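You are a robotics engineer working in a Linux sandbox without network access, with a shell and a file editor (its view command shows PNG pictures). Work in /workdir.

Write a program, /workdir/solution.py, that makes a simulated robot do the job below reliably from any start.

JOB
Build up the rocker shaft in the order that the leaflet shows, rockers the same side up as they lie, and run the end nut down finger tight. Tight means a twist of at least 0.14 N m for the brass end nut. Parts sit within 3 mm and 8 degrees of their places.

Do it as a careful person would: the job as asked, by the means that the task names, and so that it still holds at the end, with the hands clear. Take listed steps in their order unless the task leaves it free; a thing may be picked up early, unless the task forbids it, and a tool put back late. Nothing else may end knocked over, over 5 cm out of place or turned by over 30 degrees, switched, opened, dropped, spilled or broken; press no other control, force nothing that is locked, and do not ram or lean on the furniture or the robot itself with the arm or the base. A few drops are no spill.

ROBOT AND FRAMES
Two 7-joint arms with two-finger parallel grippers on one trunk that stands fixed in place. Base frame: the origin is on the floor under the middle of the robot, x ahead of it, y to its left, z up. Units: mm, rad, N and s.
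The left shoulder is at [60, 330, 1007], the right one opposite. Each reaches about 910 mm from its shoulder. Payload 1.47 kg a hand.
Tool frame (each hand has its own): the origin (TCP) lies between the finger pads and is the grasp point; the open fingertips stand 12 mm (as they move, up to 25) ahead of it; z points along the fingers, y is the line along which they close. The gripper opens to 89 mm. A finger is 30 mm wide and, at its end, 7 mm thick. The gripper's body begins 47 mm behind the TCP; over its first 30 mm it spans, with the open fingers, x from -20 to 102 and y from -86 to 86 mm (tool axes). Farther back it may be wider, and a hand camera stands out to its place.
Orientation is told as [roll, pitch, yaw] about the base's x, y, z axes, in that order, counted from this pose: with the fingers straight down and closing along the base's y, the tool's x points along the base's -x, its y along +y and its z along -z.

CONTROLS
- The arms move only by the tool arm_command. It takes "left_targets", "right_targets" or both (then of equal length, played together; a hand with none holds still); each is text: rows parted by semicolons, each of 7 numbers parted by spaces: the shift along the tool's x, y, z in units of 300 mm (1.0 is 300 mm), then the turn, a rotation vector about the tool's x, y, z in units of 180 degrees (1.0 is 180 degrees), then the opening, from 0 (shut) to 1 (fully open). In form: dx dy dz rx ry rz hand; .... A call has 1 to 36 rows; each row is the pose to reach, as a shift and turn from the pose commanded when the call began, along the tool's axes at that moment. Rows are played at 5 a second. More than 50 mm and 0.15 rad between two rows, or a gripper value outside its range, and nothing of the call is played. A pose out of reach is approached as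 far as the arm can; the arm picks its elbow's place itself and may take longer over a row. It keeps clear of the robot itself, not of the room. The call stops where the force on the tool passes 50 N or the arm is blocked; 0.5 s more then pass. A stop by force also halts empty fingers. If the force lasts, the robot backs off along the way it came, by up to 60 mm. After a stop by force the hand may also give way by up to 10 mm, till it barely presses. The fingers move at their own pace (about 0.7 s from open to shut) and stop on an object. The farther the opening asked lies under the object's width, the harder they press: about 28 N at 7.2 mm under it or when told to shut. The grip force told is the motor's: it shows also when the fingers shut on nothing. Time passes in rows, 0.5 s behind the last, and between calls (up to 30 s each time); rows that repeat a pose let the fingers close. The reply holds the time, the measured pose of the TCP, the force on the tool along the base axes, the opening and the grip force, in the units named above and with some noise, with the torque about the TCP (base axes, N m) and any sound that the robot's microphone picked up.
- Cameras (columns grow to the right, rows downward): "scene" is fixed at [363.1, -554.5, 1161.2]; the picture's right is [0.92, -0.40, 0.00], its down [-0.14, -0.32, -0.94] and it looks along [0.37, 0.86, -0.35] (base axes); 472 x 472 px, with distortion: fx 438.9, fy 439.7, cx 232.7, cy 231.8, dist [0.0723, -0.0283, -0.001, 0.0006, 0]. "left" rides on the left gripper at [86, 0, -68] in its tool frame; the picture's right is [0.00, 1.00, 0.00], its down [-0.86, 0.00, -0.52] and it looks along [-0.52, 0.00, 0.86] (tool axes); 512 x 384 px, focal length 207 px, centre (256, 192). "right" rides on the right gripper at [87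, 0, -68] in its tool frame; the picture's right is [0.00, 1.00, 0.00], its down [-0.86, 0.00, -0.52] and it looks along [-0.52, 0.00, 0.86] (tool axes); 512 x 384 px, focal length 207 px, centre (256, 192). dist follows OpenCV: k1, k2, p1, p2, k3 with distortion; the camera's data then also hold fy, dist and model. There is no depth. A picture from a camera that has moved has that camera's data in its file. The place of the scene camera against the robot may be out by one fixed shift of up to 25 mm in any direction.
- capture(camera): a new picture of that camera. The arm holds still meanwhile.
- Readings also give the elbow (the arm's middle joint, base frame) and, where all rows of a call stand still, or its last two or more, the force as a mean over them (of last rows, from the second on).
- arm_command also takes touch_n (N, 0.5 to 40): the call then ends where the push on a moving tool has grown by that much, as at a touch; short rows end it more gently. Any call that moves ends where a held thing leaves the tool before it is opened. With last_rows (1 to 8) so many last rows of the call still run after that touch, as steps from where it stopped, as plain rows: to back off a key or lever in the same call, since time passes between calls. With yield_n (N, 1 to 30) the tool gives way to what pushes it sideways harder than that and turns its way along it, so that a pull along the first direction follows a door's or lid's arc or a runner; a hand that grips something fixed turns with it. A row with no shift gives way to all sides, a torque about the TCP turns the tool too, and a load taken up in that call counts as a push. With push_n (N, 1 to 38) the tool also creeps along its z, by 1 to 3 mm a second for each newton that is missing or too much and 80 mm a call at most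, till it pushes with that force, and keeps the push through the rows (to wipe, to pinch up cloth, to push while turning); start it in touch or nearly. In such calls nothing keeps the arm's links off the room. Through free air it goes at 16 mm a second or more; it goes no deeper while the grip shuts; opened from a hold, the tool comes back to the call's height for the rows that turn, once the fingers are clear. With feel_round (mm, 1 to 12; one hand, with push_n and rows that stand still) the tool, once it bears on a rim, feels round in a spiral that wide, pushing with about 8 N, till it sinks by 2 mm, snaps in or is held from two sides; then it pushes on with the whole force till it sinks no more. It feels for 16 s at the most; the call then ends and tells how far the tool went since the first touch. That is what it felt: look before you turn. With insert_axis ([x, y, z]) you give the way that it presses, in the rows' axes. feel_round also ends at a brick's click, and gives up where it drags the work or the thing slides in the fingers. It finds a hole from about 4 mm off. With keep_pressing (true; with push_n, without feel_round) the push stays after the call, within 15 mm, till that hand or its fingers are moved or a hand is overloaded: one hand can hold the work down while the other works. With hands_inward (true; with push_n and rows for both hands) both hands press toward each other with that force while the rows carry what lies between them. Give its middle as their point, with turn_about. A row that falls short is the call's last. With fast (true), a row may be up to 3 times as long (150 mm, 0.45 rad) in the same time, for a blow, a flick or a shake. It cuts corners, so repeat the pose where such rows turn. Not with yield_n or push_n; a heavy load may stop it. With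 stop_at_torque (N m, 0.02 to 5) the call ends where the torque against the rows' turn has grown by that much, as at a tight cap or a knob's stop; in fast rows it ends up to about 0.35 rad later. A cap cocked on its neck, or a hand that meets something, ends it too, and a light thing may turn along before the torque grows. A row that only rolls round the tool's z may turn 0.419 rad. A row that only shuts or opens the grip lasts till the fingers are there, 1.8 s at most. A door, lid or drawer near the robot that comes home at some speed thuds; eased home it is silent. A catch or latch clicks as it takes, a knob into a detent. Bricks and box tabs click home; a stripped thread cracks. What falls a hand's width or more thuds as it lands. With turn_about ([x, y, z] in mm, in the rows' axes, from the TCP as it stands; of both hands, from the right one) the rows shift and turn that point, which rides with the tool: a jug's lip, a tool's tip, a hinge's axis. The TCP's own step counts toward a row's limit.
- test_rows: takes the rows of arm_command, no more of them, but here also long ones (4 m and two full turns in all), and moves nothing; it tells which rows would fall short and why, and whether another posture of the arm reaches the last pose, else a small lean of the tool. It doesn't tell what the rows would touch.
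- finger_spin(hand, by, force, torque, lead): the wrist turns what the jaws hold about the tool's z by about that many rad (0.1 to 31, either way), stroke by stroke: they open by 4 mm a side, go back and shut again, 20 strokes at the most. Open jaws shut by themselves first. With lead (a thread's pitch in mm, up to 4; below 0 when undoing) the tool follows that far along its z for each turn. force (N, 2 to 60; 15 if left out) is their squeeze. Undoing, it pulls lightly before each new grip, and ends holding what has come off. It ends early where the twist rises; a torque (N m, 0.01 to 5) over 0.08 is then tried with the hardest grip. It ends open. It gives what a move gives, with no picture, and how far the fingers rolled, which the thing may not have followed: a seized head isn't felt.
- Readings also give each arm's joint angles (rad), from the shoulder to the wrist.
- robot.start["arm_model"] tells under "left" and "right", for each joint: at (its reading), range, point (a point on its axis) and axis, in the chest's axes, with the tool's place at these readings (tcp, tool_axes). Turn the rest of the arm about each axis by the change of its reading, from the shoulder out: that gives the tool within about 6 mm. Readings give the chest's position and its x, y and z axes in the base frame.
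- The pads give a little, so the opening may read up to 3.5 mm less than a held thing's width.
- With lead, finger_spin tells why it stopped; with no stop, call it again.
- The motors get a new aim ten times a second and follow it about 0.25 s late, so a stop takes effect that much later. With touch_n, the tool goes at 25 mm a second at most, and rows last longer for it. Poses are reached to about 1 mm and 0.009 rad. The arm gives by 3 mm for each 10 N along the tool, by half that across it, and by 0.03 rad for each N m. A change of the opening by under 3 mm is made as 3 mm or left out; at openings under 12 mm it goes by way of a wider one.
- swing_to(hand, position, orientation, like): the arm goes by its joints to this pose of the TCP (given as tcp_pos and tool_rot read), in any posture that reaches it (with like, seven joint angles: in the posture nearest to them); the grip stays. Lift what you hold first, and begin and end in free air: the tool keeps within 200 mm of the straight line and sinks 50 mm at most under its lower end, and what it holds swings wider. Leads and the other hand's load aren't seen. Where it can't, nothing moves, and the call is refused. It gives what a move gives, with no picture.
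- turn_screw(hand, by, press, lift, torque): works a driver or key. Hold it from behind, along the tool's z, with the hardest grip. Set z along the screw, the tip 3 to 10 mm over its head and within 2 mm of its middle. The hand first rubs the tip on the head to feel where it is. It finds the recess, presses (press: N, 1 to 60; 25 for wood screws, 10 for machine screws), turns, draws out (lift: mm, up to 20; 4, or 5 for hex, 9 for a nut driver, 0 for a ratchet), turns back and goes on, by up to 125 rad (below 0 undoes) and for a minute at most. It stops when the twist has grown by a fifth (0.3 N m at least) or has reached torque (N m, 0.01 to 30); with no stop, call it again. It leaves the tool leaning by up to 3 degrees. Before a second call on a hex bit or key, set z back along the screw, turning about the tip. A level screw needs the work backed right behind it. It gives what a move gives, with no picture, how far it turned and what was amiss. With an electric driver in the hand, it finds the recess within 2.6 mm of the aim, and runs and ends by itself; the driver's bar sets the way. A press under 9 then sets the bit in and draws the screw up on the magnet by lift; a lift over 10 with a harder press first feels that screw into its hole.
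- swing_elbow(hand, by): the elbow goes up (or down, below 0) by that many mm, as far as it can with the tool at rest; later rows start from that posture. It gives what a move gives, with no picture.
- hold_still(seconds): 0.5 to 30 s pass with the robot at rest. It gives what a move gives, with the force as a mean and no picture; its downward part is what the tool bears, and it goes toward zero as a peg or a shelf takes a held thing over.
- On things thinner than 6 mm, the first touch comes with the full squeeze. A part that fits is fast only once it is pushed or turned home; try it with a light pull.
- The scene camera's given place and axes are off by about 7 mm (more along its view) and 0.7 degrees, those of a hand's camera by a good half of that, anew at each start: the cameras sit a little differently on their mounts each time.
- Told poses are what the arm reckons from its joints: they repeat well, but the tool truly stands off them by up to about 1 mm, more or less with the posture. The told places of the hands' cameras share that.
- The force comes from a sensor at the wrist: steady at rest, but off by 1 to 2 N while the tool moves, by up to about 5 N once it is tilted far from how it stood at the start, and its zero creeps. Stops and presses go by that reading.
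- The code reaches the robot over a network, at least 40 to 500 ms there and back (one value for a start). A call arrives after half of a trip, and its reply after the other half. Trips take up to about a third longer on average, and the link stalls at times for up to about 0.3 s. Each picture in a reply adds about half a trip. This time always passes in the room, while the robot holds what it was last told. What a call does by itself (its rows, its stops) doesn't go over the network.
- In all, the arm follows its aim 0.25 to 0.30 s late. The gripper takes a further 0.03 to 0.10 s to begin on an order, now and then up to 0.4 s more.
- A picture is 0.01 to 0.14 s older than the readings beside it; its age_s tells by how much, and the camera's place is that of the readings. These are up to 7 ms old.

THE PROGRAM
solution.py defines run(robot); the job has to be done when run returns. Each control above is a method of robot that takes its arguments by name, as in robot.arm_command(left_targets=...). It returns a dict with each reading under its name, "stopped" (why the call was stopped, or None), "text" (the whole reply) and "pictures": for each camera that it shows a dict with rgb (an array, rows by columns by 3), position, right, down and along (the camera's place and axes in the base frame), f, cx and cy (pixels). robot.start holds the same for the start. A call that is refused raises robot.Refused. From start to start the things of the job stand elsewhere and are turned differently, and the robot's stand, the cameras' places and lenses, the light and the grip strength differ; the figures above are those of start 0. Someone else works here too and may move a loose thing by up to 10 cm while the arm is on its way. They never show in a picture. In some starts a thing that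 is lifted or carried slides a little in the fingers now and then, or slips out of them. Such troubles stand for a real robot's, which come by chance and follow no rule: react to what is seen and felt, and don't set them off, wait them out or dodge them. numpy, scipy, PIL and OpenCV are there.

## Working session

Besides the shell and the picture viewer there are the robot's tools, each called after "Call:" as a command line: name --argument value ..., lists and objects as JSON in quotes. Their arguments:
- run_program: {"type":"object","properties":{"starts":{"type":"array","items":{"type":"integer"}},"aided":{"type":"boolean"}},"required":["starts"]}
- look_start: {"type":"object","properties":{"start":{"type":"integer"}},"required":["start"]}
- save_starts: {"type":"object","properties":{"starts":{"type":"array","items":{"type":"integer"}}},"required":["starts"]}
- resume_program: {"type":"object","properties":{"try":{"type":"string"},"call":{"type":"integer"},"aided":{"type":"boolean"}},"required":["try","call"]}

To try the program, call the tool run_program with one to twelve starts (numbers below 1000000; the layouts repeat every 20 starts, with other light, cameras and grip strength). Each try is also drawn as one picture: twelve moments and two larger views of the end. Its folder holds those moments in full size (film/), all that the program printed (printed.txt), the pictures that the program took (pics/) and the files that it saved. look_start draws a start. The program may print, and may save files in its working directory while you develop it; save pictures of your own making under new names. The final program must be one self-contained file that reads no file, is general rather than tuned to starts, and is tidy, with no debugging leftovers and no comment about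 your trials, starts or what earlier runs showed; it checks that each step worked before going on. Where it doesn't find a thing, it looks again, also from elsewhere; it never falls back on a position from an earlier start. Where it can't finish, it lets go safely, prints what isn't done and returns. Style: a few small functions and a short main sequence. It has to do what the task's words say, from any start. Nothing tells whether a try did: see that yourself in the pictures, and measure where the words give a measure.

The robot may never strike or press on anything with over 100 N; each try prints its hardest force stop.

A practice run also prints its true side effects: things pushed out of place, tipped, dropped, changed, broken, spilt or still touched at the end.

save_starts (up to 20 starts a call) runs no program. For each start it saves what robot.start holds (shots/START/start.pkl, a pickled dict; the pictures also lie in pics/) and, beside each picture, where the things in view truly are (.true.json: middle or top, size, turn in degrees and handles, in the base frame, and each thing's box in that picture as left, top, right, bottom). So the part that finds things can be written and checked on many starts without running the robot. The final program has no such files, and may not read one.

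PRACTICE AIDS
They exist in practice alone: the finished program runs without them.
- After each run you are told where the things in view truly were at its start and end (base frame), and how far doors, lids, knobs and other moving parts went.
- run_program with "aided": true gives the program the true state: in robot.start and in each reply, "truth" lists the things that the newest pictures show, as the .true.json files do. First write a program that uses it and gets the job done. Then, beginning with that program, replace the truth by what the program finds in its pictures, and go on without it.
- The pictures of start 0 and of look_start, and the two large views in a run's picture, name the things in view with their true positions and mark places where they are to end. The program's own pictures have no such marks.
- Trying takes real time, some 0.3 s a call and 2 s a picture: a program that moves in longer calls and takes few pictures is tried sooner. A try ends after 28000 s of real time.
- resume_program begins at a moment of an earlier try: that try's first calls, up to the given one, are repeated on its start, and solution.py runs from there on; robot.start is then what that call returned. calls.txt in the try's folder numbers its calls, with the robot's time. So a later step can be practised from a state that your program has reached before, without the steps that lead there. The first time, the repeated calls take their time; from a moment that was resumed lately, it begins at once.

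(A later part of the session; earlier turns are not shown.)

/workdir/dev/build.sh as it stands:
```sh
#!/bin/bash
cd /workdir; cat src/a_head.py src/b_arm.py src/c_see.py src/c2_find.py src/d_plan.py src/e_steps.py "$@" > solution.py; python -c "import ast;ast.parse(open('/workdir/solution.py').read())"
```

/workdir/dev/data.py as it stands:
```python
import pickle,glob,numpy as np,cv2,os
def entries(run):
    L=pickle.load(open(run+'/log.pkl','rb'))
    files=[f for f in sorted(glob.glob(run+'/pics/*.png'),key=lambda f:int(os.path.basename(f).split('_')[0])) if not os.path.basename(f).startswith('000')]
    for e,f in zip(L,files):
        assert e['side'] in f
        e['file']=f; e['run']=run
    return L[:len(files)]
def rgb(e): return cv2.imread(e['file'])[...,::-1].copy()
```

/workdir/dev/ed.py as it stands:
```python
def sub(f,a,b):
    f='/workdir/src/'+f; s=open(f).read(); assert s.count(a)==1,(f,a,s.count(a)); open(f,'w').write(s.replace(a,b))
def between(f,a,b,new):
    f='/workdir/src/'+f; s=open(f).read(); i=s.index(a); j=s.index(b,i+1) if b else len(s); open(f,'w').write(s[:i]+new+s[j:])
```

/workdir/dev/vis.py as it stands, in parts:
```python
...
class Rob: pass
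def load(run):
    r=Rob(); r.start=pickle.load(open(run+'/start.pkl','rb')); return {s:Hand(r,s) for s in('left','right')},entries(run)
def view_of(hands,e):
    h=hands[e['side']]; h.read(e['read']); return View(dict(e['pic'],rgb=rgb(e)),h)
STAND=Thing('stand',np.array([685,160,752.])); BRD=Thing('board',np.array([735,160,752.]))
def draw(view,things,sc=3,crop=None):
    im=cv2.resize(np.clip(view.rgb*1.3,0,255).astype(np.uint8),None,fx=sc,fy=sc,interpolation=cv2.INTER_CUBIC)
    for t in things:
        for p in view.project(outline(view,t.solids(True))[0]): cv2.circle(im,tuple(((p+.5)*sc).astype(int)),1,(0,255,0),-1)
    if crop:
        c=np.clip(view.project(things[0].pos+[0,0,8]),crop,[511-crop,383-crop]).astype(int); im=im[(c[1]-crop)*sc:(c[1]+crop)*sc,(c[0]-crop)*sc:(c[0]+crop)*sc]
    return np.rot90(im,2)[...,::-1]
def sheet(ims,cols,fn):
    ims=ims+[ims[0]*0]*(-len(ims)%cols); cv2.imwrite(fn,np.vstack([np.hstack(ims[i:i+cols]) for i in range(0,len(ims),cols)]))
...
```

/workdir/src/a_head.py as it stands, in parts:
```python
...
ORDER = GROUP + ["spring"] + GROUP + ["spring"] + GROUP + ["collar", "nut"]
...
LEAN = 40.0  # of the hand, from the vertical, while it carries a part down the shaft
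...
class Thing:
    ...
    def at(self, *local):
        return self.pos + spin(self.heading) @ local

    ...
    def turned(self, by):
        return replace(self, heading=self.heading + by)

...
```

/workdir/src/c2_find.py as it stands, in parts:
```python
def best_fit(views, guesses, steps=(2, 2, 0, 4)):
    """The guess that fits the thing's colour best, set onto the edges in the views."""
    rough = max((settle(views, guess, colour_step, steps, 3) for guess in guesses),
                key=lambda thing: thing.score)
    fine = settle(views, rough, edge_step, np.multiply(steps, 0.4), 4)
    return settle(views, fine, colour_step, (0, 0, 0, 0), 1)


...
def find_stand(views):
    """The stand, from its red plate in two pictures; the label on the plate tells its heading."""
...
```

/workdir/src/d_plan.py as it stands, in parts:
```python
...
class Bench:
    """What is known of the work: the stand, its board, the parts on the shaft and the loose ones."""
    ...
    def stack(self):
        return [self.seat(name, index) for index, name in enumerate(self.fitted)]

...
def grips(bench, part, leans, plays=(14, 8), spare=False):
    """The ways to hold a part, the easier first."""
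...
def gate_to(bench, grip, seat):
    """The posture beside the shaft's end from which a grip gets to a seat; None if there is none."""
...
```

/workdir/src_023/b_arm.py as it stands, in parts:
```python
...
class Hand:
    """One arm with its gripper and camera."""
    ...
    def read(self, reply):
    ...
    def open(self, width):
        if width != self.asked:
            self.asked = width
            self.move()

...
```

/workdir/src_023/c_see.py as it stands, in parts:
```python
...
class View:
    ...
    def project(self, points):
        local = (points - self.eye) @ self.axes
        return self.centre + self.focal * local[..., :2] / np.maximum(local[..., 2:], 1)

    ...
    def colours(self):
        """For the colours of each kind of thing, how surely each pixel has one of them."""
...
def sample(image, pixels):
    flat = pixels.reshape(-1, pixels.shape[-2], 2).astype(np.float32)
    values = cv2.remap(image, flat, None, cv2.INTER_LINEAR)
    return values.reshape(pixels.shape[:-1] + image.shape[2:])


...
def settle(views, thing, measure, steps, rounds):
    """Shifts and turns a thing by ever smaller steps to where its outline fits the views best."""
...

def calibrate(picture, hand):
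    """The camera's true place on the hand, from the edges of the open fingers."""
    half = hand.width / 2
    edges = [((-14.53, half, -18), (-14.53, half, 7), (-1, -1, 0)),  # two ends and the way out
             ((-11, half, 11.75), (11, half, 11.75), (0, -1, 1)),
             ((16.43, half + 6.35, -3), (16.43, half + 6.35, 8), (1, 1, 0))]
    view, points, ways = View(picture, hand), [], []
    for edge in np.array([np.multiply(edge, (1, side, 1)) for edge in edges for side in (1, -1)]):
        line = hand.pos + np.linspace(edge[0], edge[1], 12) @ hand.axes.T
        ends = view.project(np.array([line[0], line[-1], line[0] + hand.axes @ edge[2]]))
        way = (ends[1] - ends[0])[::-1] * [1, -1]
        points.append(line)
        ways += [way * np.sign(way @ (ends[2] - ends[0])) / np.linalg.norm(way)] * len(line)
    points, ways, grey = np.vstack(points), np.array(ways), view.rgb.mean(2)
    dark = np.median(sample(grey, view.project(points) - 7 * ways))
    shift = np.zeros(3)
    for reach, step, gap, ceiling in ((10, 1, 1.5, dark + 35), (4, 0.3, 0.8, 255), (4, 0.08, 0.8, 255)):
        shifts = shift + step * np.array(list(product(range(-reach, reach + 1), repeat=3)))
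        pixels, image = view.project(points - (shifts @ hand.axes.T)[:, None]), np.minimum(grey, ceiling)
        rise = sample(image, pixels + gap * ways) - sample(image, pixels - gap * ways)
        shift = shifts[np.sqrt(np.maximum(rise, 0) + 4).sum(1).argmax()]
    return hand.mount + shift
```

```bash
cd /workdir; cut -c1-230 runs/024_start41/printed.txt | head -70
```

```text
   #1 t6 find_work>swing l swing p[420.5, 299.6, 1036.7] w88.8 F[0.3, 0.1, -0.5] q[-0.1, -0.7, 0.0, 2.6, 0.5, 0.9, 2.1]  
   #2 t12 find_work>swing r swing p[420.3, -299.7, 1036.3] w88.8 F[-0.2, 0.3, 0.2] q[-0.1, -0.7, 0.0, 2.6, 0.5, 0.9, 2.1]  
   #3 find_work picture
   #4 find_work picture
   #5 t15 ork>measure_stand>look_at_shaft>look_down_on>go>travel>swing l swing p[660.5, 290.3, 1034.7] w88.8 F[0.2, -0.1, -0.5] q[-0.1, 0.2, 0.0, 1.8, 0.8, 1.0, 1.6]  
   #6 t16 find_work>measure_stand>look_at_shaft>look_down_on>open l arm_c p[660.6, 290.2, 1034.3] w80.0 F[0.1, -0.1, -0.7] q[-0.1, 0.2, 0.0, 1.8, 0.8, 1.0, 1.6]  
   #7 t18 find_work>measure_stand>look_at_shaft>look_down_on l arm_c p[716.0, 198.2, 876.4] w80.4 F[1.1, 2.0, -0.9] q[-0.0, 0.6, 0.1, 1.7, 0.9, 0.7, 1.5]  
   #8 find_work>measure_stand>look_at_shaft>look_down_on picture
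   #9 t20 find_work>measure_stand>look_at_shaft>back_off l arm_c p[664.9, 282.0, 876.1] w80.0 F[0.0, -0.2, -0.7] q[-0.2, 0.4, 0.1, 1.9, 0.9, 0.7, 1.3]  
   #10 t23 easure_stand>look_at_shaft>look_down_on>go>park>travel>swing l swing p[420.0, 300.0, 1037.0] w80.0 F[0.2, -0.3, -0.6] q[-0.1, -0.7, 0.0, 2.6, 0.5, 0.9, 2.1]  
   #11 t25 ork>measure_stand>look_at_shaft>look_down_on>go>travel>swing r swing p[659.5, 89.0, 1034.4] w88.8 F[-0.4, -0.1, 0.2] q[0.5, 0.5, 0.1, 1.5, 0.5, 0.6, 2.3]  
   #12 t26 find_work>measure_stand>look_at_shaft>look_down_on>open r arm_c p[660.4, 87.5, 1034.3] w80.0 F[0.2, -0.1, 0.2] q[0.5, 0.5, 0.1, 1.5, 0.5, 0.6, 2.3]  
   #13 t29 find_work>measure_stand>look_at_shaft>look_down_on r arm_c p[721.1, 174.8, 926.1] w80.0 F[-6.4, -8.2, 1.0] q[0.6, 1.0, 0.1, 1.0, 0.5, 0.5, 2.3] stopped in row 7 (right hand): the force on the tool passed its limit at 50
   #14 find_work>measure_stand>look_at_shaft>look_down_on picture
   #15 t30 find_work>measure_stand>look_at_shaft>back_off r arm_c p[672.6, 89.0, 928.7] w80.0 F[0.3, -0.2, -0.2] q[0.4, 0.6, 0.2, 1.6, 0.7, 0.3, 2.1]  
   #16 t33 find_work>withdraw>park>travel>swing r swing p[419.9, -300.2, 1036.7] w80.0 F[0.0, -0.1, 0.4] q[-0.1, -0.7, -0.0, 2.6, 0.5, 0.9, 2.1]  
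   #17 t35 find_work>swing l swing p[420.1, 300.1, 1036.7] w80.0 F[0.3, 0.0, -0.3] q[-0.2, -0.8, 0.2, 2.7, 0.3, 0.8, 2.8]  
   #18 t37 find_work>swing r swing p[419.7, -300.2, 1037.1] w80.0 F[0.1, 0.1, 0.4] q[-0.2, -0.8, 0.2, 2.7, 0.4, 0.8, 2.8]  
   #19 find_work picture
   #20 find_work picture
   #21 t39 find_work>swing l swing p[420.3, 300.2, 1037.0] w80.0 F[0.1, -0.1, -0.2] q[-0.1, -0.5, 0.1, 2.3, 0.2, 1.2, 2.0]  
   #22 t40 find_work>swing r swing p[420.2, -300.2, 1037.2] w80.0 F[-0.1, 0.1, 0.3] q[-0.1, -0.5, 0.1, 2.3, 0.2, 1.2, 2.0]  
   #23 find_work picture
   #24 find_work picture
   #25 t44 ork>measure_stand>look_at_shaft>look_down_on>go>travel>swing l swing p[657.6, 280.4, 1035.9] w80.0 F[-0.1, -0.2, -0.6] q[-0.1, 0.2, -0.0, 1.8, 0.8, 1.0, 1.6]  
   #26 t46 find_work>measure_stand>look_at_shaft>look_down_on l arm_c p[710.9, 182.5, 877.2] w80.8 F[-3.9, -1.0, -0.5] q[-0.0, 0.6, 0.2, 1.7, 0.9, 0.7, 1.5]  
   #27 find_work>measure_stand>look_at_shaft>look_down_on picture
   #28 t47 find_work>measure_stand>look_at_shaft>back_off l arm_c p[661.4, 270.8, 878.2] w80.0 F[0.0, -0.5, -0.7] q[-0.2, 0.4, 0.1, 1.9, 0.9, 0.7, 1.3]  
   #29 t50 easure_stand>look_at_shaft>look_down_on>go>park>travel>swing l swing p[419.8, 299.5, 1036.5] w80.0 F[0.3, -0.1, -0.3] q[-0.1, -0.7, 0.0, 2.6, 0.5, 0.9, 2.1]  
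   #30 t52 ork>measure_stand>look_at_shaft>look_down_on>go>travel>swing r swing p[656.8, 78.8, 1035.8] w80.0 F[-0.1, -0.2, 0.4] q[0.5, 0.5, 0.0, 1.5, 0.5, 0.6, 2.3]  
   #31 t54 find_work>measure_stand>look_at_shaft>look_down_on r arm_c p[701.7, 154.8, 909.1] w80.0 F[0.0, -1.6, 0.7] q[0.6, 0.9, 0.1, 1.2, 0.5, 0.5, 2.3] stopped in row 7 (right hand): the force on the tool passed its limit at 50 
   #32 find_work>measure_stand>look_at_shaft>look_down_on picture
   #33 t56 find_work>measure_stand>look_at_shaft>back_off r arm_c p[651.5, 68.4, 910.3] w80.0 F[0.1, 0.1, 0.2] q[0.4, 0.6, 0.2, 1.7, 0.7, 0.4, 2.1]  
   #34 t59 find_work>withdraw>park>travel>swing r swing p[419.9, -300.2, 1037.1] w80.0 F[0.1, 0.5, 0.7] q[-0.1, -0.7, 0.0, 2.6, 0.5, 0.9, 2.1]  
   #35 t60 find_work>swing l swing p[420.5, 300.0, 1037.0] w80.0 F[-0.2, 0.6, -0.2] q[-0.1, -0.4, 0.2, 2.2, 0.1, 1.3, 2.8]  
   #36 t62 find_work>swing r swing p[420.4, -300.2, 1037.0] w80.0 F[-0.2, 0.2, 0.2] q[-0.1, -0.4, 0.2, 2.2, 0.1, 1.3, 2.8]  
   #37 find_work picture
   #38 find_work picture
   #39 t64 find_work>swing l swing p[420.4, 299.8, 1036.8] w80.0 F[0.1, 0.1, -0.2] q[-0.2, -0.6, 0.1, 2.5, 0.3, 1.1, 2.2]  
   #40 t65 find_work>swing r swing p[419.8, -300.7, 1037.0] w80.0 F[-0.3, -0.2, 0.2] q[-0.2, -0.6, 0.1, 2.5, 0.3, 1.1, 2.2]  
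   #41 find_work picture
   #42 find_work picture
   #43 t69 ork>measure_stand>look_at_shaft>look_down_on>go>travel>swing l swing p[658.0, 282.0, 1034.7] w80.0 F[0.0, -0.3, -0.5] q[-0.2, 0.2, 0.0, 1.8, 0.8, 1.0, 1.6]  
   #44 t71 find_work>measure_stand>look_at_shaft>look_down_on l arm_c p[708.9, 196.3, 878.5] w84.8 F[-17.0, 11.8, 8.5] q[-0.0, 0.6, 0.1, 1.7, 0.9, 0.7, 1.5]  
   #45 find_work>measure_stand>look_at_shaft>look_down_on picture
   #46 t72 find_work>measure_stand>look_at_shaft>back_off l arm_c p[661.8, 272.9, 875.8] w79.6 F[0.3, -0.4, -0.6] q[-0.2, 0.4, 0.1, 1.9, 1.0, 0.7, 1.3]  
   #47 t75 easure_stand>look_at_shaft>look_down_on>go>park>travel>swing l swing p[419.6, 300.0, 1037.2] w79.6 F[0.1, -0.2, -0.5] q[-0.1, -0.7, 0.0, 2.6, 0.5, 0.9, 2.1]  
   #48 t78 ork>measure_stand>look_at_shaft>look_down_on>go>travel>swing r swing p[657.4, 78.4, 1034.8] w80.0 F[0.0, 0.0, 0.2] q[0.5, 0.5, 0.1, 1.5, 0.5, 0.6, 2.3]  
   #49 t80 find_work>measure_stand>look_at_shaft>look_down_on r arm_c p[718.9, 166.3, 916.5] w80.0 F[-6.6, -8.9, 1.9] q[0.6, 0.9, 0.1, 1.1, 0.5, 0.5, 2.3] stopped in row 7 (right hand): the arm was blocked (hand on something outsi
   #50 find_work>measure_stand>look_at_shaft>look_down_on picture
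   #51 t82 find_work>measure_stand>look_at_shaft>back_off r arm_c p[670.6, 81.9, 918.0] w80.0 F[0.3, -0.1, 0.4] q[0.4, 0.6, 0.2, 1.6, 0.7, 0.3, 2.0]  
   #52 t86 find_work>withdraw>park>travel>swing r swing p[421.0, -300.0, 1037.3] w80.0 F[-0.4, 0.1, 0.6] q[-0.1, -0.7, -0.0, 2.6, 0.5, 0.9, 2.1]  
Not done: the stand was not found. Still to be fitted: black rocker, pedestal, blue rocker, spring, black rocker, pedestal, blue rocker, spring, black rocker, pedestal, blue rocker, collar, nut.
end t 85.9                                                                                                                                                                                                                            
```

```bash
cd /workdir; python dev/summ.py runs/024_start{38,39,40,42,43} | cut -c1-200 | uniq -f1
```

```text
runs/024_start38 bla:-4/-0 
    #73 STRAIGHTENED black rocker 1.7 0.0 | F ped:-0/-4 
    #110 the blue rocker did not come between the fingers; trying again | F blu:-0/1 F spr:-0/-1 
    #161 the black rocker slipped in the fingers; trying again | 
    #162 LOST d_part>empty_hands>lay_down>travel>swing p[687.8, 414.8, 872.9] F bla:-1/-0 F ped:-3/-1 F blu:-0/0 F spr:-0/-0 F bla:-5/-0 
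    #282 STRAIGHTENED black rocker 1.8 0.0 | F ped:-1/-2 F blu:0/-0 F col:-0/-1 
    #366 SPOILT 10.0 | spin 10.0 False spin 10.0 False spin 10.0 False spin 7.5 True nut:-0/9 
    #413 STRAIGHTENED nut 0.0 1.0 | 
    #413 The rocker shaft is built up and its nut is tight. | 
    #414 end t 945.9 |
runs/024_start39 F bla:-4/-0 F ped:-0/-4 F blu:0/0 F spr:-0/-0 
    #123 the black rocker did not come between the fingers; trying again | F bla:-2/-0 F ped:-0/-2 F blu:0/1 F spr:-0/0 F bla:-3/-0 F ped:-0/-2 F blu:0/-1 F col:-0/-1 
    #308 SPOILT 9.8 | spin 10.0 False spin 10.0 False spin 10.0 False spin 7.5 True nut:-0/11 
    #355 STRAIGHTENED nut 0.0 -0.5 | 
    #355 The rocker shaft is built up and its nut is tight. | 
    #356 end t 900.6 |
runs/024_start40 bla:-5/-0 
    #58 STRAIGHTENED black rocker 0.5 0.0 | F ped:0/-2 blu:-0/0 F spr:-0/1 F 
    #143 the black rocker did not go down the shaft; trying again | F bla:-0/-0 F ped:-2/-1 blu:0/0 F spr:-0/-0 bla:-1/-0 
    #269 the pedestal did not come between the fingers; trying again | ped:0/-2 F blu:-2/-0 F col:-0/-3 
    #341 SPOILT 13.7 | spin 10.0 False spin 10.0 False spin 10.0 False spin 7.5 True nut:-0/12 
    #388 STRAIGHTENED nut 0.0 0.4 | 
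    #388 The rocker shaft is built up and its nut is tight. | 
    #389 end t 888.5 |
runs/024_start42 bla:-1/-0 ped:0/-2 F blu:-0/0 spr:-0/-0 F bla:-2/-0 ped:-0/-4 
    #160 the blue rocker did not come between the fingers; trying again | F blu:-0/0 F spr:-0/-0 bla:-3/-0 F ped:-0/-4 blu:-0/-0 col:-0/-0 
    #305 SPOILT 14.0 | spin 10.0 False spin 10.0 False spin 10.0 False spin 7.5 True nut:-0/16 
    #353 STRAIGHTENED nut 0.0 1.1 | 
    #353 The rocker shaft is built up and its nut is tight. | 
    #354 end t 871.1 |
runs/024_start43 bla:-1/-0 F ped:0/-3 blu:-0/1 F spr:-0/-2 F bla:-5/-0 
    #156 STRAIGHTENED black rocker -1.2 0.0 | ped:-0/0 F blu:-0/0 F spr:-0/-0 bla:-4/-0 
    #249 STRAIGHTENED black rocker -0.8 0.0 | F ped:1/-1 blu:-0/0 F col:-0/-1 
    #333 SPOILT -14.0 | 
    #352 the nut did not come between the fingers; trying again | spin 10.0 False spin 10.0 False spin 10.0 False spin 7.6 True nut:-0/-14 
    #380 Not done: the nut does not sit straight. Still to be fitted: nut. | 
    #381 end t 950.9 |
```

View /workdir/runs/024_start41/film.png

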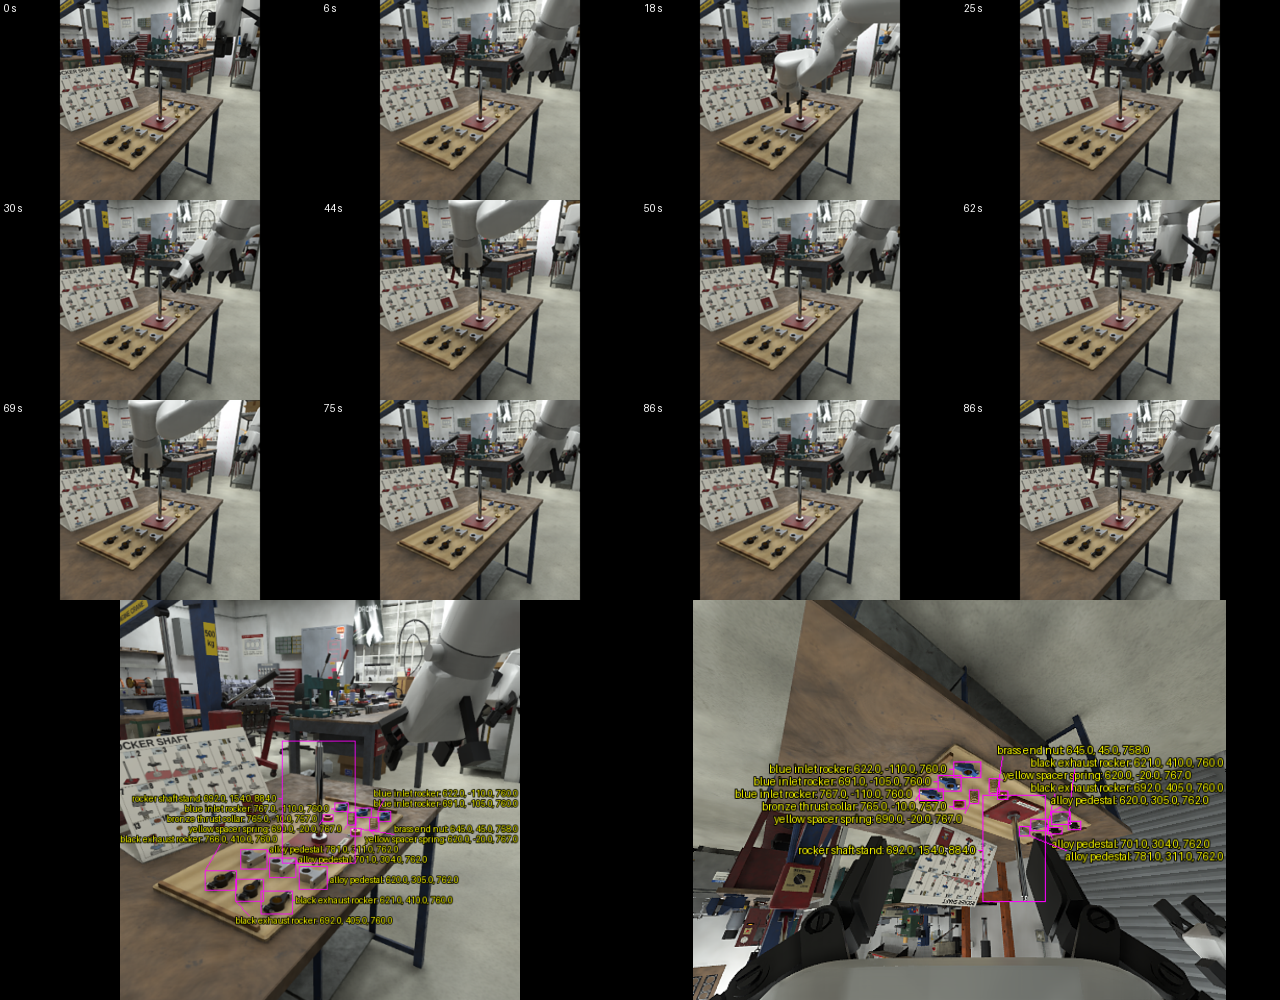

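```bash
cd /workdir; cat > dev/w4.py <<'EOF'
exec(open('dev/vis.py').read())
run=sys.argv[1]; hands,L=load(run)
for h in hands.values():
    st=pickle.load(open(run+'/start.pkl','rb')); h.read(st); print(h.side,'mount',h.mount,'told',h.axes.T@(st['pictures'][h.side]['position']-h.pos))
views=[view_of(hands,e) for e in L[:2]]
for rays in product(*map(red_patches, views)):
    ranges = np.linalg.lstsq(np.c_[rays[0], -rays[1]], views[1].eye - views[0].eye, rcond=None)[0]
    a, b = (view.eye + ray * length for view, ray, length in zip(views, rays, ranges))
    if np.linalg.norm(a-b)<60: print(a,b,ranges)
s=find_stand(views); print(s)
print(best_fit(views,[STAND],(4,4,4,4)),[settle([v],STAND,colour_step,(0,0,0,0),1).score for v in views],[settle([v],s,colour_step,(0,0,0,0),1).score for v in views])
print([h.wood for h in hands.values()])
ims=[]
for v in views:
    ims+=[draw(v,[STAND],5,60),draw(v,[STAND,s],5,60)]
    c=np.clip(v.project(STAND.pos+[0,0,8]),60,[511-60,383-60]).astype(int); m=v.colours['red grey'][c[1]-60:c[1]+60,c[0]-60:c[0]+60]
    ims.append(np.rot90(cv2.resize(np.dstack([m*255]*3).astype(np.uint8),None,fx=5,fy=5),2))
sheet(ims,3,'v/a.png')
EOF
python dev/w4.py runs/024_start41
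```

```text
left mount [ 81.63  -2.44 -58.6 ] told [ 86.33  -1.06 -67.38]
right mount [ 90.7   -0.05 -73.4 ] told [ 86.4   -0.57 -67.7 ]
[706.16 185.1  737.89] [705.39 185.1  736.99] [509.28 743.2 ]
Thing(name='stand', pos=array([719.77, 189.9 , 732.64]), heading=np.float64(-91.19999999999999), score=np.float64(0.329708706587553))
Thing(name='stand', pos=array([689.4, 159. , 751.4]), heading=np.float64(-0.6), score=np.float64(0.5053635239601135)) [np.float64(0.4100264608860016), np.float64(0.4748692214488983)] [np.float64(0.09303746372461319), np.float64(0.569815456867218)]
[array([4.75, 4.97, 4.84], dtype=float32), array([5.  , 4.88, 4.57], dtype=float32)]
```

View /workdir/v/a.png

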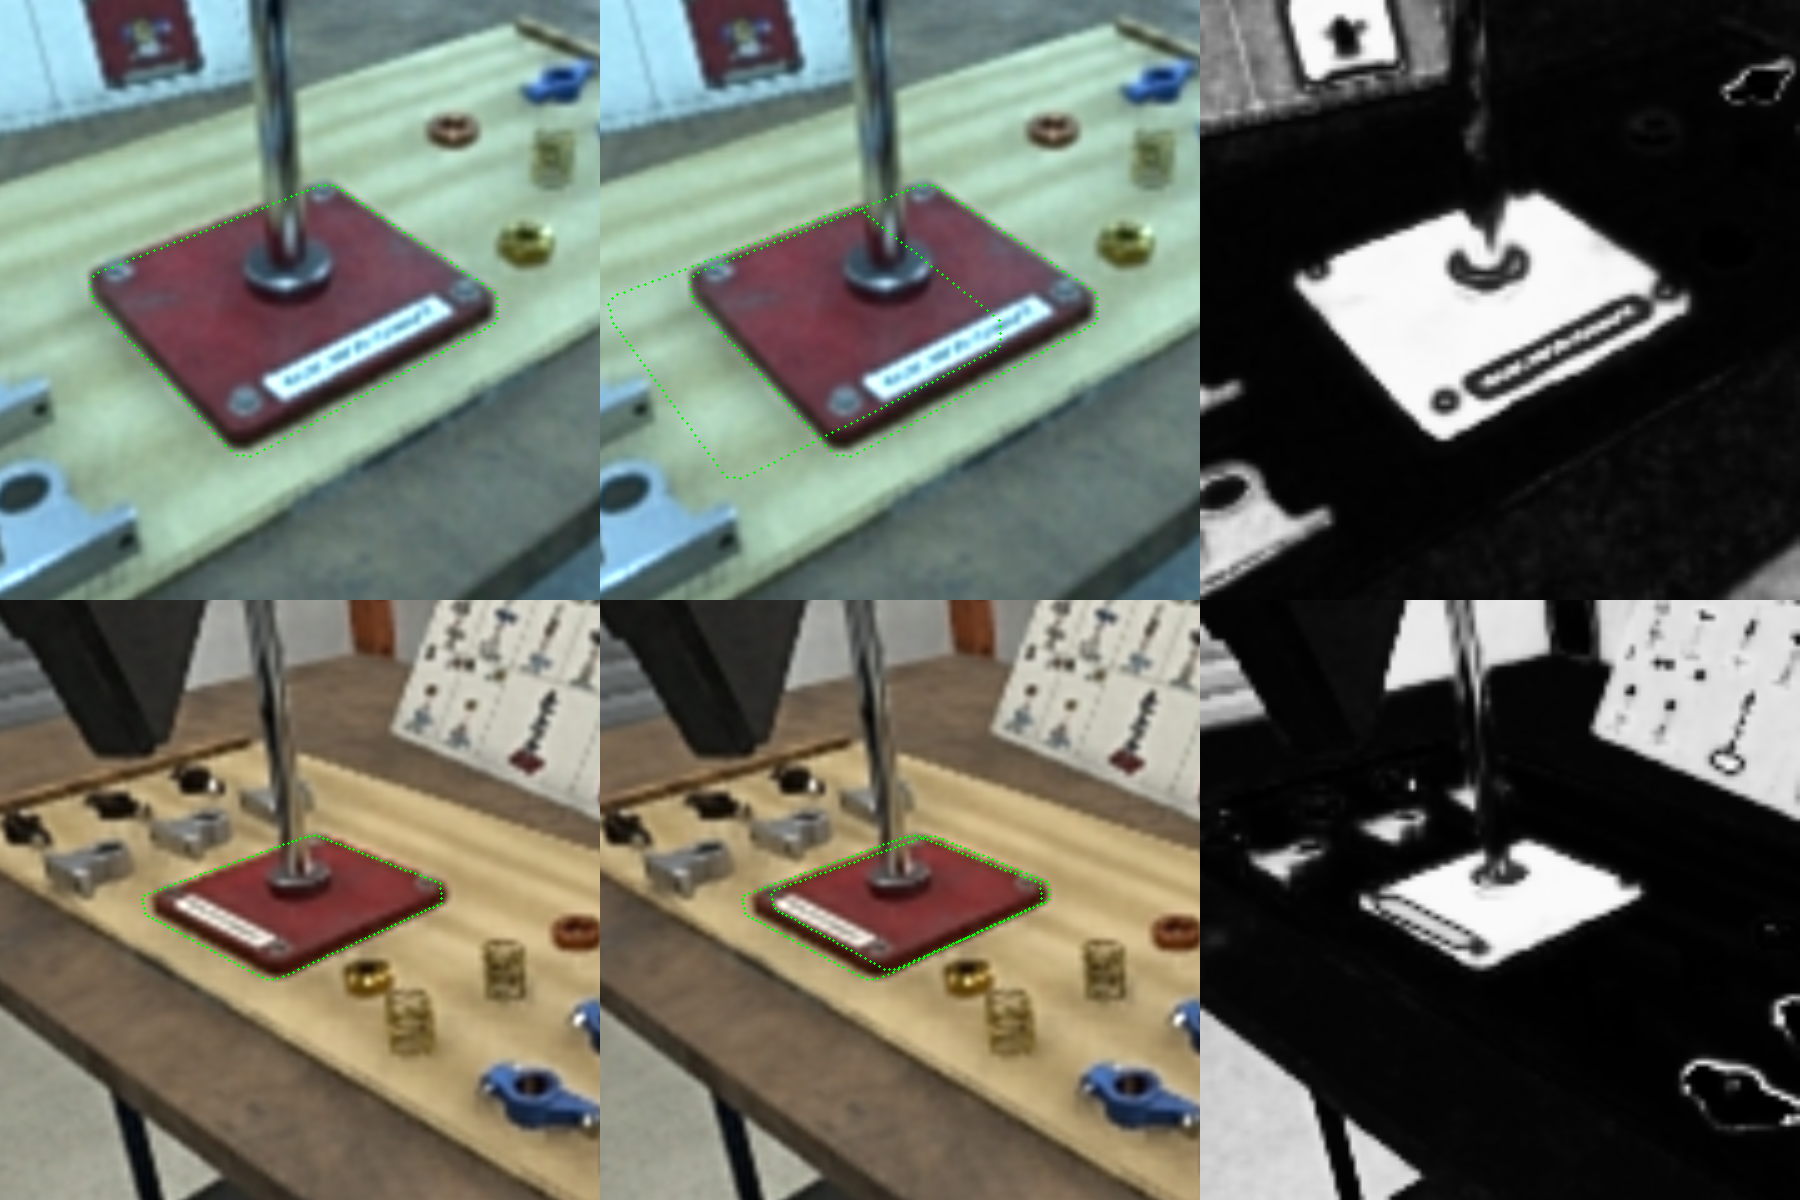

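```bash
cd /workdir; cat > dev/w5.py <<'EOF'
exec(open('dev/vis.py').read())
seen=set(); R=[]
for run in sorted(glob.glob('runs/0[12]*'),reverse=True):
    s=run.split('start')[1]
    if s in seen or not glob.glob(run+'/log.pkl'): continue
    try: hands,L=load(run)
    except Exception as e: continue
    if len(L)<2 or not L[0]['who'].endswith('find_work'): continue
    seen.add(s)
    for e in L[:2]:
        v=view_of(hands,e)
        plate=v.project(np.array([STAND.at(x,y,12) for x in range(-40,61,8) for y in range(-60,61,8) if np.hypot(x,y)>30]))
        wood=v.project(np.array([STAND.at(x,y,0) for x in range(-90,190,8) for y in range(-110,111,8) if max(abs(x),abs(y))>85]))
        bench=v.project(np.array([STAND.at(x,y,-12) for x in (-125,-115) for y in range(-300,300,8)]))
        row=[]
        for ref in (0,np.median(v.logs[v.free>0],0),np.log(v.rgb[v.free>0].mean(0)+6)):
            lg=v.logs-ref; red=lg[...,0]-lg[...,1:].max(2)
            row+=[np.percentile(sample(red,plate),25),np.percentile(sample(red,wood),80),np.percentile(sample(red,bench),80)]
        R.append(row)
R=np.array(R); print(len(seen),'starts'); print('min',R.min(0)); print('5%',np.percentile(R,5,0)); print('med',np.median(R,0)); print('max',R.max(0))
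print(sorted(seen,key=int))
EOF
python dev/w5.py
```

```text
37 starts
min [ 0.18 -0.16 -0.15  0.21  0.03  0.05  0.26  0.08  0.1 ]
5% [0.45 0.08 0.1  0.33 0.03 0.06 0.4  0.09 0.1 ]
med [0.61 0.15 0.17 0.46 0.07 0.09 0.51 0.09 0.11]
max [0.79 0.2  0.23 0.6  0.11 0.14 0.61 0.13 0.13]
['0', '1', '2', '3', '4', '5', '6', '9', '12', '14', '15', '16', '17', '18', '19', '20', '21', '22', '24', '25', '26', '27', '28', '29', '30', '31', '33', '34', '35', '36', '37', '38', '39', '40', '41', '42', '43']
```

```bash
cd /workdir; tail -22 runs/024_start43/printed.txt | cut -c1-200; cat > dev/w6.py <<'EOF'
exec(open('dev/vis.py').read())
hands,L=load('runs/024_start43')
b=Bench(list(hands.values()),STAND,BRD); b.fitted=ORDER[:-1]
for idx in (10,9,8,5,4,1,0):
  for hd in (-40,-25,-14,-7,0,7,14,25,40):
    part=b.stack()[idx].turned(hd)
    print(idx,hd,[(g.hand.side[0],g.heading) for g in grips(b,part,[LEAN],[14],True) if g.width>40 and all(gate_to(b,g,it) is not None for it in (part,part.turned(-hd)))],end=' | ')
  print()
EOF
python dev/w6.py
```

```text
   #367 add_part>add_part>fit_nut>bring_over_shaft picture
   #368 t780 add_part>add_part>fit_nut>bring_over_shaft l arm_c p[686.1, 157.4, 1052.6] w25.9 F[0.3, 0.0, -0.4] q[0.3, 0.8, -0.1, 0.7, 0.1, 1.7, 2.3]  
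   #369 t783 add_part>add_part>fit_nut>run_down l arm_c p[685.8, 157.9, 1041.2] w25.9 F[0.2, -0.1, -0.1] q[0.3, 0.7, -0.1, 0.8, 0.1, 1.6, 2.3] stopped in row 10 (left hand): the force on the tool chan
   #370 t814 add_part>add_part>fit_nut>run_down>screw l finge p[685.2, 158.9, 1038.7] w39.1 F[0.6, 0.0, 0.0] q[0.1, 0.7, 0.3, 0.8, -0.2, 1.6, -1.3]  
SPIN rolled 10.0 False
   #371 t815 add_part>add_part>fit_nut>run_down l arm_c p[686.5, 157.3, 1039.7] w39.1 F[0.6, 0.6, -0.4] q[0.1, 0.8, 0.3, 0.8, -0.2, 1.6, -1.3]  
   #372 t855 add_part>add_part>fit_nut>run_down>screw l finge p[685.1, 158.8, 1036.8] w39.1 F[0.4, -0.2, 0.3] q[0.1, 0.7, 0.3, 0.8, -0.2, 1.6, -1.8]  
SPIN rolled 10.0 False
   #373 t856 add_part>add_part>fit_nut>run_down l arm_c p[686.1, 158.0, 1036.3] w39.1 F[0.3, -0.3, 0.3] q[0.1, 0.7, 0.3, 0.8, -0.2, 1.6, -1.8]  
   #374 t895 add_part>add_part>fit_nut>run_down>screw l finge p[685.6, 159.0, 1034.6] w39.1 F[0.5, -0.4, -0.2] q[0.1, 0.7, 0.4, 0.9, -0.3, 1.6, -2.4]  
SPIN rolled 10.0 False
   #375 t896 add_part>add_part>fit_nut>run_down l arm_c p[685.5, 157.5, 1033.2] w39.1 F[0.5, -0.4, -0.3] q[0.1, 0.7, 0.4, 0.9, -0.3, 1.6, -2.4]  
   #376 t941 add_part>add_part>fit_nut>run_down>screw l finge p[684.1, 158.7, 1032.1] w39.1 F[0.4, -0.3, -0.3] q[0.3, 0.7, -0.0, 0.9, -0.0, 1.6, 0.3] the twist at the wrist rose to the torque asked fo
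SPIN rolled 7.6 True
   #377 t942 add_part>add_part>fit_nut>release>open l arm_c p[684.1, 158.7, 1032.1] w39.1 F[0.2, -0.4, -0.2] q[0.3, 0.7, -0.0, 0.9, -0.0, 1.6, 0.3]  
   #378 t945 add_part>add_part>fit_nut>release l arm_c p[682.6, 158.6, 1074.9] w39.1 F[0.3, -0.3, -0.1] q[0.3, 0.9, -0.1, 0.4, 0.1, 1.8, 1.3]  
   #379 add_part>add_part>fit_nut>release picture
   #380 t947 add_part>add_part>fit_nut>release>back_off l arm_c p[685.2, 166.1, 1073.5] w39.1 F[0.4, -0.6, -0.2] q[0.3, 0.9, -0.1, 0.4, 0.1, 1.8, 1.2]  
SEATED nut (array([-1.05,  0.9 ,  0.  ]), 0.0, np.float64(0.5167052149772644)) 14.199999999999989
Not done: the nut does not sit straight. Still to be fitted: nut.
   #381 t951 withdraw>park>travel>swing l swing p[420.1, 299.8, 1036.5] w39.1 F[1.1, -0.1, -0.3] q[-0.1, -0.7, 0.0, 2.6, 0.5, 0.9, 2.1]  
end t 950.9                                                                                                                                                                                             
10 -40 [('l', 0)] | 10 -25 [('l', 0)] | 10 -14 [] | 10 -7 [('l', 0), ('r', 0)] | 10 0 [('l', 0), ('r', 0)] | 10 7 [('l', 0), ('r', 0)] | 10 14 [('l', 0), ('r', 0)] | 10 25 [('l', 0), ('r', 0)] | 10 40 [('l', 0)] | 
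9 -40 [] | 9 -25 [] | 9 -14 [] | 9 -7 [('l', -90)] | 9 0 [('l', -90)] | 9 7 [('l', -90)] | 9 14 [('l', -90)] | 9 25 [('l', -90)] | 9 40 [('l', -90)] | 
8 -40 [('l', 0)] | 8 -25 [('l', 0)] | 8 -14 [] | 8 -7 [('l', 0), ('r', 0)] | 8 0 [('l', 0), ('r', 0)] | 8 7 [('l', 0), ('r', 0)] | 8 14 [('l', 0), ('r', 0)] | 8 25 [('l', 0), ('r', 0)] | 8 40 [('l', 0)] | 
5 -40 [] | 5 -25 [] | 5 -14 [] | 5 -7 [('l', -90)] | 5 0 [('l', -90)] | 5 7 [('l', -90)] | 5 14 [('l', -90)] | 5 25 [('l', -90)] | 5 40 [('l', -90)] | 
4 -40 [('l', 0)] | 4 -25 [('l', 0)] | 4 -14 [] | 4 -7 [('l', 0), ('r', 0)] | 4 0 [('l', 0), ('r', 0)] | 4 7 [('l', 0), ('r', 0)] | 4 14 [('l', 0), ('r', 0)] | 4 25 [('l', 0), ('r', 0)] | 4 40 [('l', 0)] | 
1 -40 [] | 1 -25 [] | 1 -14 [] | 1 -7 [('l', -90)] | 1 0 [('l', -90)] | 1 7 [('l', -90)] | 1 14 [('l', -90)] | 1 25 [('l', -90)] | 1 40 [('l', -90)] | 
0 -40 [('l', 0)] | 0 -25 [('l', 0)] | 0 -14 [] | 0 -7 [('l', 0), ('r', 0)] | 0 0 [('l', 0), ('r', 0)] | 0 7 [('l', 0), ('r', 0)] | 0 14 [('l', 0), ('r', 0)] | 0 25 [('l', 0), ('r', 0)] | 0 40 [('l', 0)] | 
```

```bash
cd /workdir; cat > dev/w7.py <<'EOF'
exec(open('dev/vis.py').read())
S={}
for f in glob.glob('runs/0[12]*/start.pkl')+glob.glob('shots/*/start.pkl'):
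    s=int(f.split('/')[1].split('start')[-1])
    if s in S: continue
    r=Rob(); r.start=pickle.load(open(f,'rb'))
    if r.start['t']>0: continue
    S[s]=[]
    for side in('left','right'):
        h=Hand(r,side); told=h.axes.T@(r.start['pictures'][side]['position']-h.pos); S[s].append(np.r_[h.mount-told,told])
A=np.array([v for k in sorted(S) for v in S[k]]); K=[k for k in sorted(S) for v in S[k]]
print(len(S),'std',A.std(0),'mean',A.mean(0)); print('min',A.min(0),'max',A.max(0))
for i in np.argsort(-abs(A[:,:3]).max(1))[:10]: print(K[i],i%2,A[i,:3],np.linalg.norm(A[i,:3]).round(1))
EOF
python dev/w7.py; grep -h "straighten>close_on>open" runs/024*/printed.txt runs/023_start31/printed.txt | grep -o " w[0-9.]*" | tr '\n' ' '
```

```text
42 std [2.87 2.59 4.03 0.81 0.66 0.19] mean [ -0.81  -0.12   1.71  86.47  -0.13 -67.6 ]
min [ -7.    -6.7   -9.22  85.1   -1.34 -68.  ] max [  5.08   5.3    9.4   88.     1.43 -67.03]
2 1 [-7.   -0.22  9.4 ] 11.7
29 1 [ 1.3  -0.7  -9.22] 9.3
3 1 [-4.92 -1.    8.78] 10.1
41 0 [-4.7  -1.38  8.78] 10.1
35 0 [-4.92  3.    8.4 ] 10.2
15 1 [-0.52 -0.38  8.18] 8.2
8 0 [-6.22 -2.86  8.16] 10.7
20 1 [ 0.62 -0.48  7.92] 8.0
15 0 [ 3.48 -3.7   7.62] 9.2
25 0 [-3.22 -3.3   7.02] 8.4
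 w42.2  w27.7  w42.6  w27.4  w80.9  w67.3  w80.5  w66.8  w42.3  w27.2  w80.9  w67.2  w80.7  w67.1  w42.4  w27.1  w42.4  w27.1  w80.9  w66.8  w63.7  w48.4 
```

Call:
save_starts --starts '[500,501,502,503,504,505,506,507,508,509,510,511,512,513,514,515,516,517,518,519]'

```text
shots/500: start.pkl, pics/000_scene.true.json, pics/000_right.true.json, pics/000_left.true.json
shots/501: start.pkl, pics/000_scene.true.json, pics/000_right.true.json, pics/000_left.true.json
shots/502: start.pkl, pics/000_scene.true.json, pics/000_right.true.json, pics/000_left.true.json
shots/503: start.pkl, pics/000_scene.true.json, pics/000_right.true.json, pics/000_left.true.json
shots/504: start.pkl, pics/000_scene.true.json, pics/000_right.true.json, pics/000_left.true.json
shots/505: start.pkl, pics/000_scene.true.json, pics/000_right.true.json, pics/000_left.true.json
shots/506: start.pkl, pics/000_scene.true.json, pics/000_right.true.json, pics/000_left.true.json
shots/507: start.pkl, pics/000_scene.true.json, pics/000_right.true.json, pics/000_left.true.json
shots/508: start.pkl, pics/000_scene.true.json, pics/000_right.true.json, pics/000_left.true.json
shots/509: start.pkl, pics/000_scene.true.json, pics/000_right.true.json, pics/000_left.true.json
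shots/510: start.pkl, pics/000_scene.true.json, pics/000_right.true.json, pics/000_left.true.json
shots/511: start.pkl, pics/000_scene.true.json, pics/000_right.true.json, pics/000_left.true.json
shots/512: start.pkl, pics/000_scene.true.json, pics/000_right.true.json, pics/000_left.true.json
shots/513: start.pkl, pics/000_scene.true.json, pics/000_right.true.json, pics/000_left.true.json
shots/514: start.pkl, pics/000_scene.true.json, pics/000_right.true.json, pics/000_left.true.json
shots/515: start.pkl, pics/000_scene.true.json, pics/000_right.true.json, pics/000_left.true.json
shots/516: start.pkl, pics/000_scene.true.json, pics/000_right.true.json, pics/000_left.true.json
shots/517: start.pkl, pics/000_scene.true.json, pics/000_right.true.json, pics/000_left.true.json
shots/518: start.pkl, pics/000_scene.true.json, pics/000_right.true.json, pics/000_left.true.json
shots/519: start.pkl, pics/000_scene.true.json, pics/000_right.true.json, pics/000_left.true.json
```

```bash
cd /workdir; cat > /tmp/e.py <<'EOF'
exec(open('dev/ed.py').read())
sub('c_see.py','''    for reach, step, gap, ceiling in ((10, 1, 1.5, dark + 35), (4, 0.3, 0.8, 255), (4, 0.08, 0.8, 255)):''',
'''    for reach, step, gap, ceiling in ((15, 1, 1.5, dark + 35), (4, 0.3, 0.8, 255), (4, 0.08, 0.8, 255)):''')
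EOF
cat > dev/w8.py <<'EOF'
exec(open('dev/vis.py').read())
import inspect
src=open('src/c_see.py').read(); src=src[src.index('def calibrate'):]
def variant(a,b):
    g=dict(globals()); exec(src.replace(a,b),g); return g['calibrate']
new=variant('((10, 1, 1.5, dark + 35), (4, 0.3, 0.8, 255)','((12, 1.25, 1.5, dark + 35), (5, 0.3, 0.8, 255)')
S=set(); D=[]
for f in glob.glob('runs/0[12]*/start.pkl')+glob.glob('shots/*/start.pkl'):
    s=int(f.split('/')[1].split('start')[-1])
    r=Rob(); r.start=pickle.load(open(f,'rb'))
    if s in S or r.start['t']>0: continue
    S.add(s)
    for side in('left','right'):
        h=Hand(r,side); pic=r.start['pictures'][side]; told=h.axes.T@(pic['position']-h.pos); old=h.mount; h.mount=told; t=time.time(); n=new(pic,h)
        D.append(np.linalg.norm(n-old))
        if D[-1]>0.4 or abs(n-told).max()>9.3: print(s,side,old-told,n-told,time.time()-t)
print(len(S),np.percentile(D,[50,90,100]))
EOF
python dev/w8.py
```

```text
2 right [-7.   -0.22  9.4 ] [-6.98 -0.22  9.48] 0.07588338851928711
506 right [-4.14  4.08 10.22] [-4.21  4.05 10.27] 0.1068563461303711
504 left [-4.08 -3.46 10.14] [-4.05 -3.45 10.21] 0.07416057586669922
502 left [-9.16 -4.22  9.4 ] [-9.13 -4.21  9.32] 0.07406973838806152
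517 left [-4.6  -0.92 11.52] [-4.7  -1.17 13.39] 0.07499837875366211
517 right [-2.62 -1.22 10.46] [-2.66 -1.17 10.38] 0.0740656852722168
518 left [-2.3   1.   10.52] [-2.28  1.03 10.49] 0.0761420726776123
62 [0.07 0.12 1.89]
```

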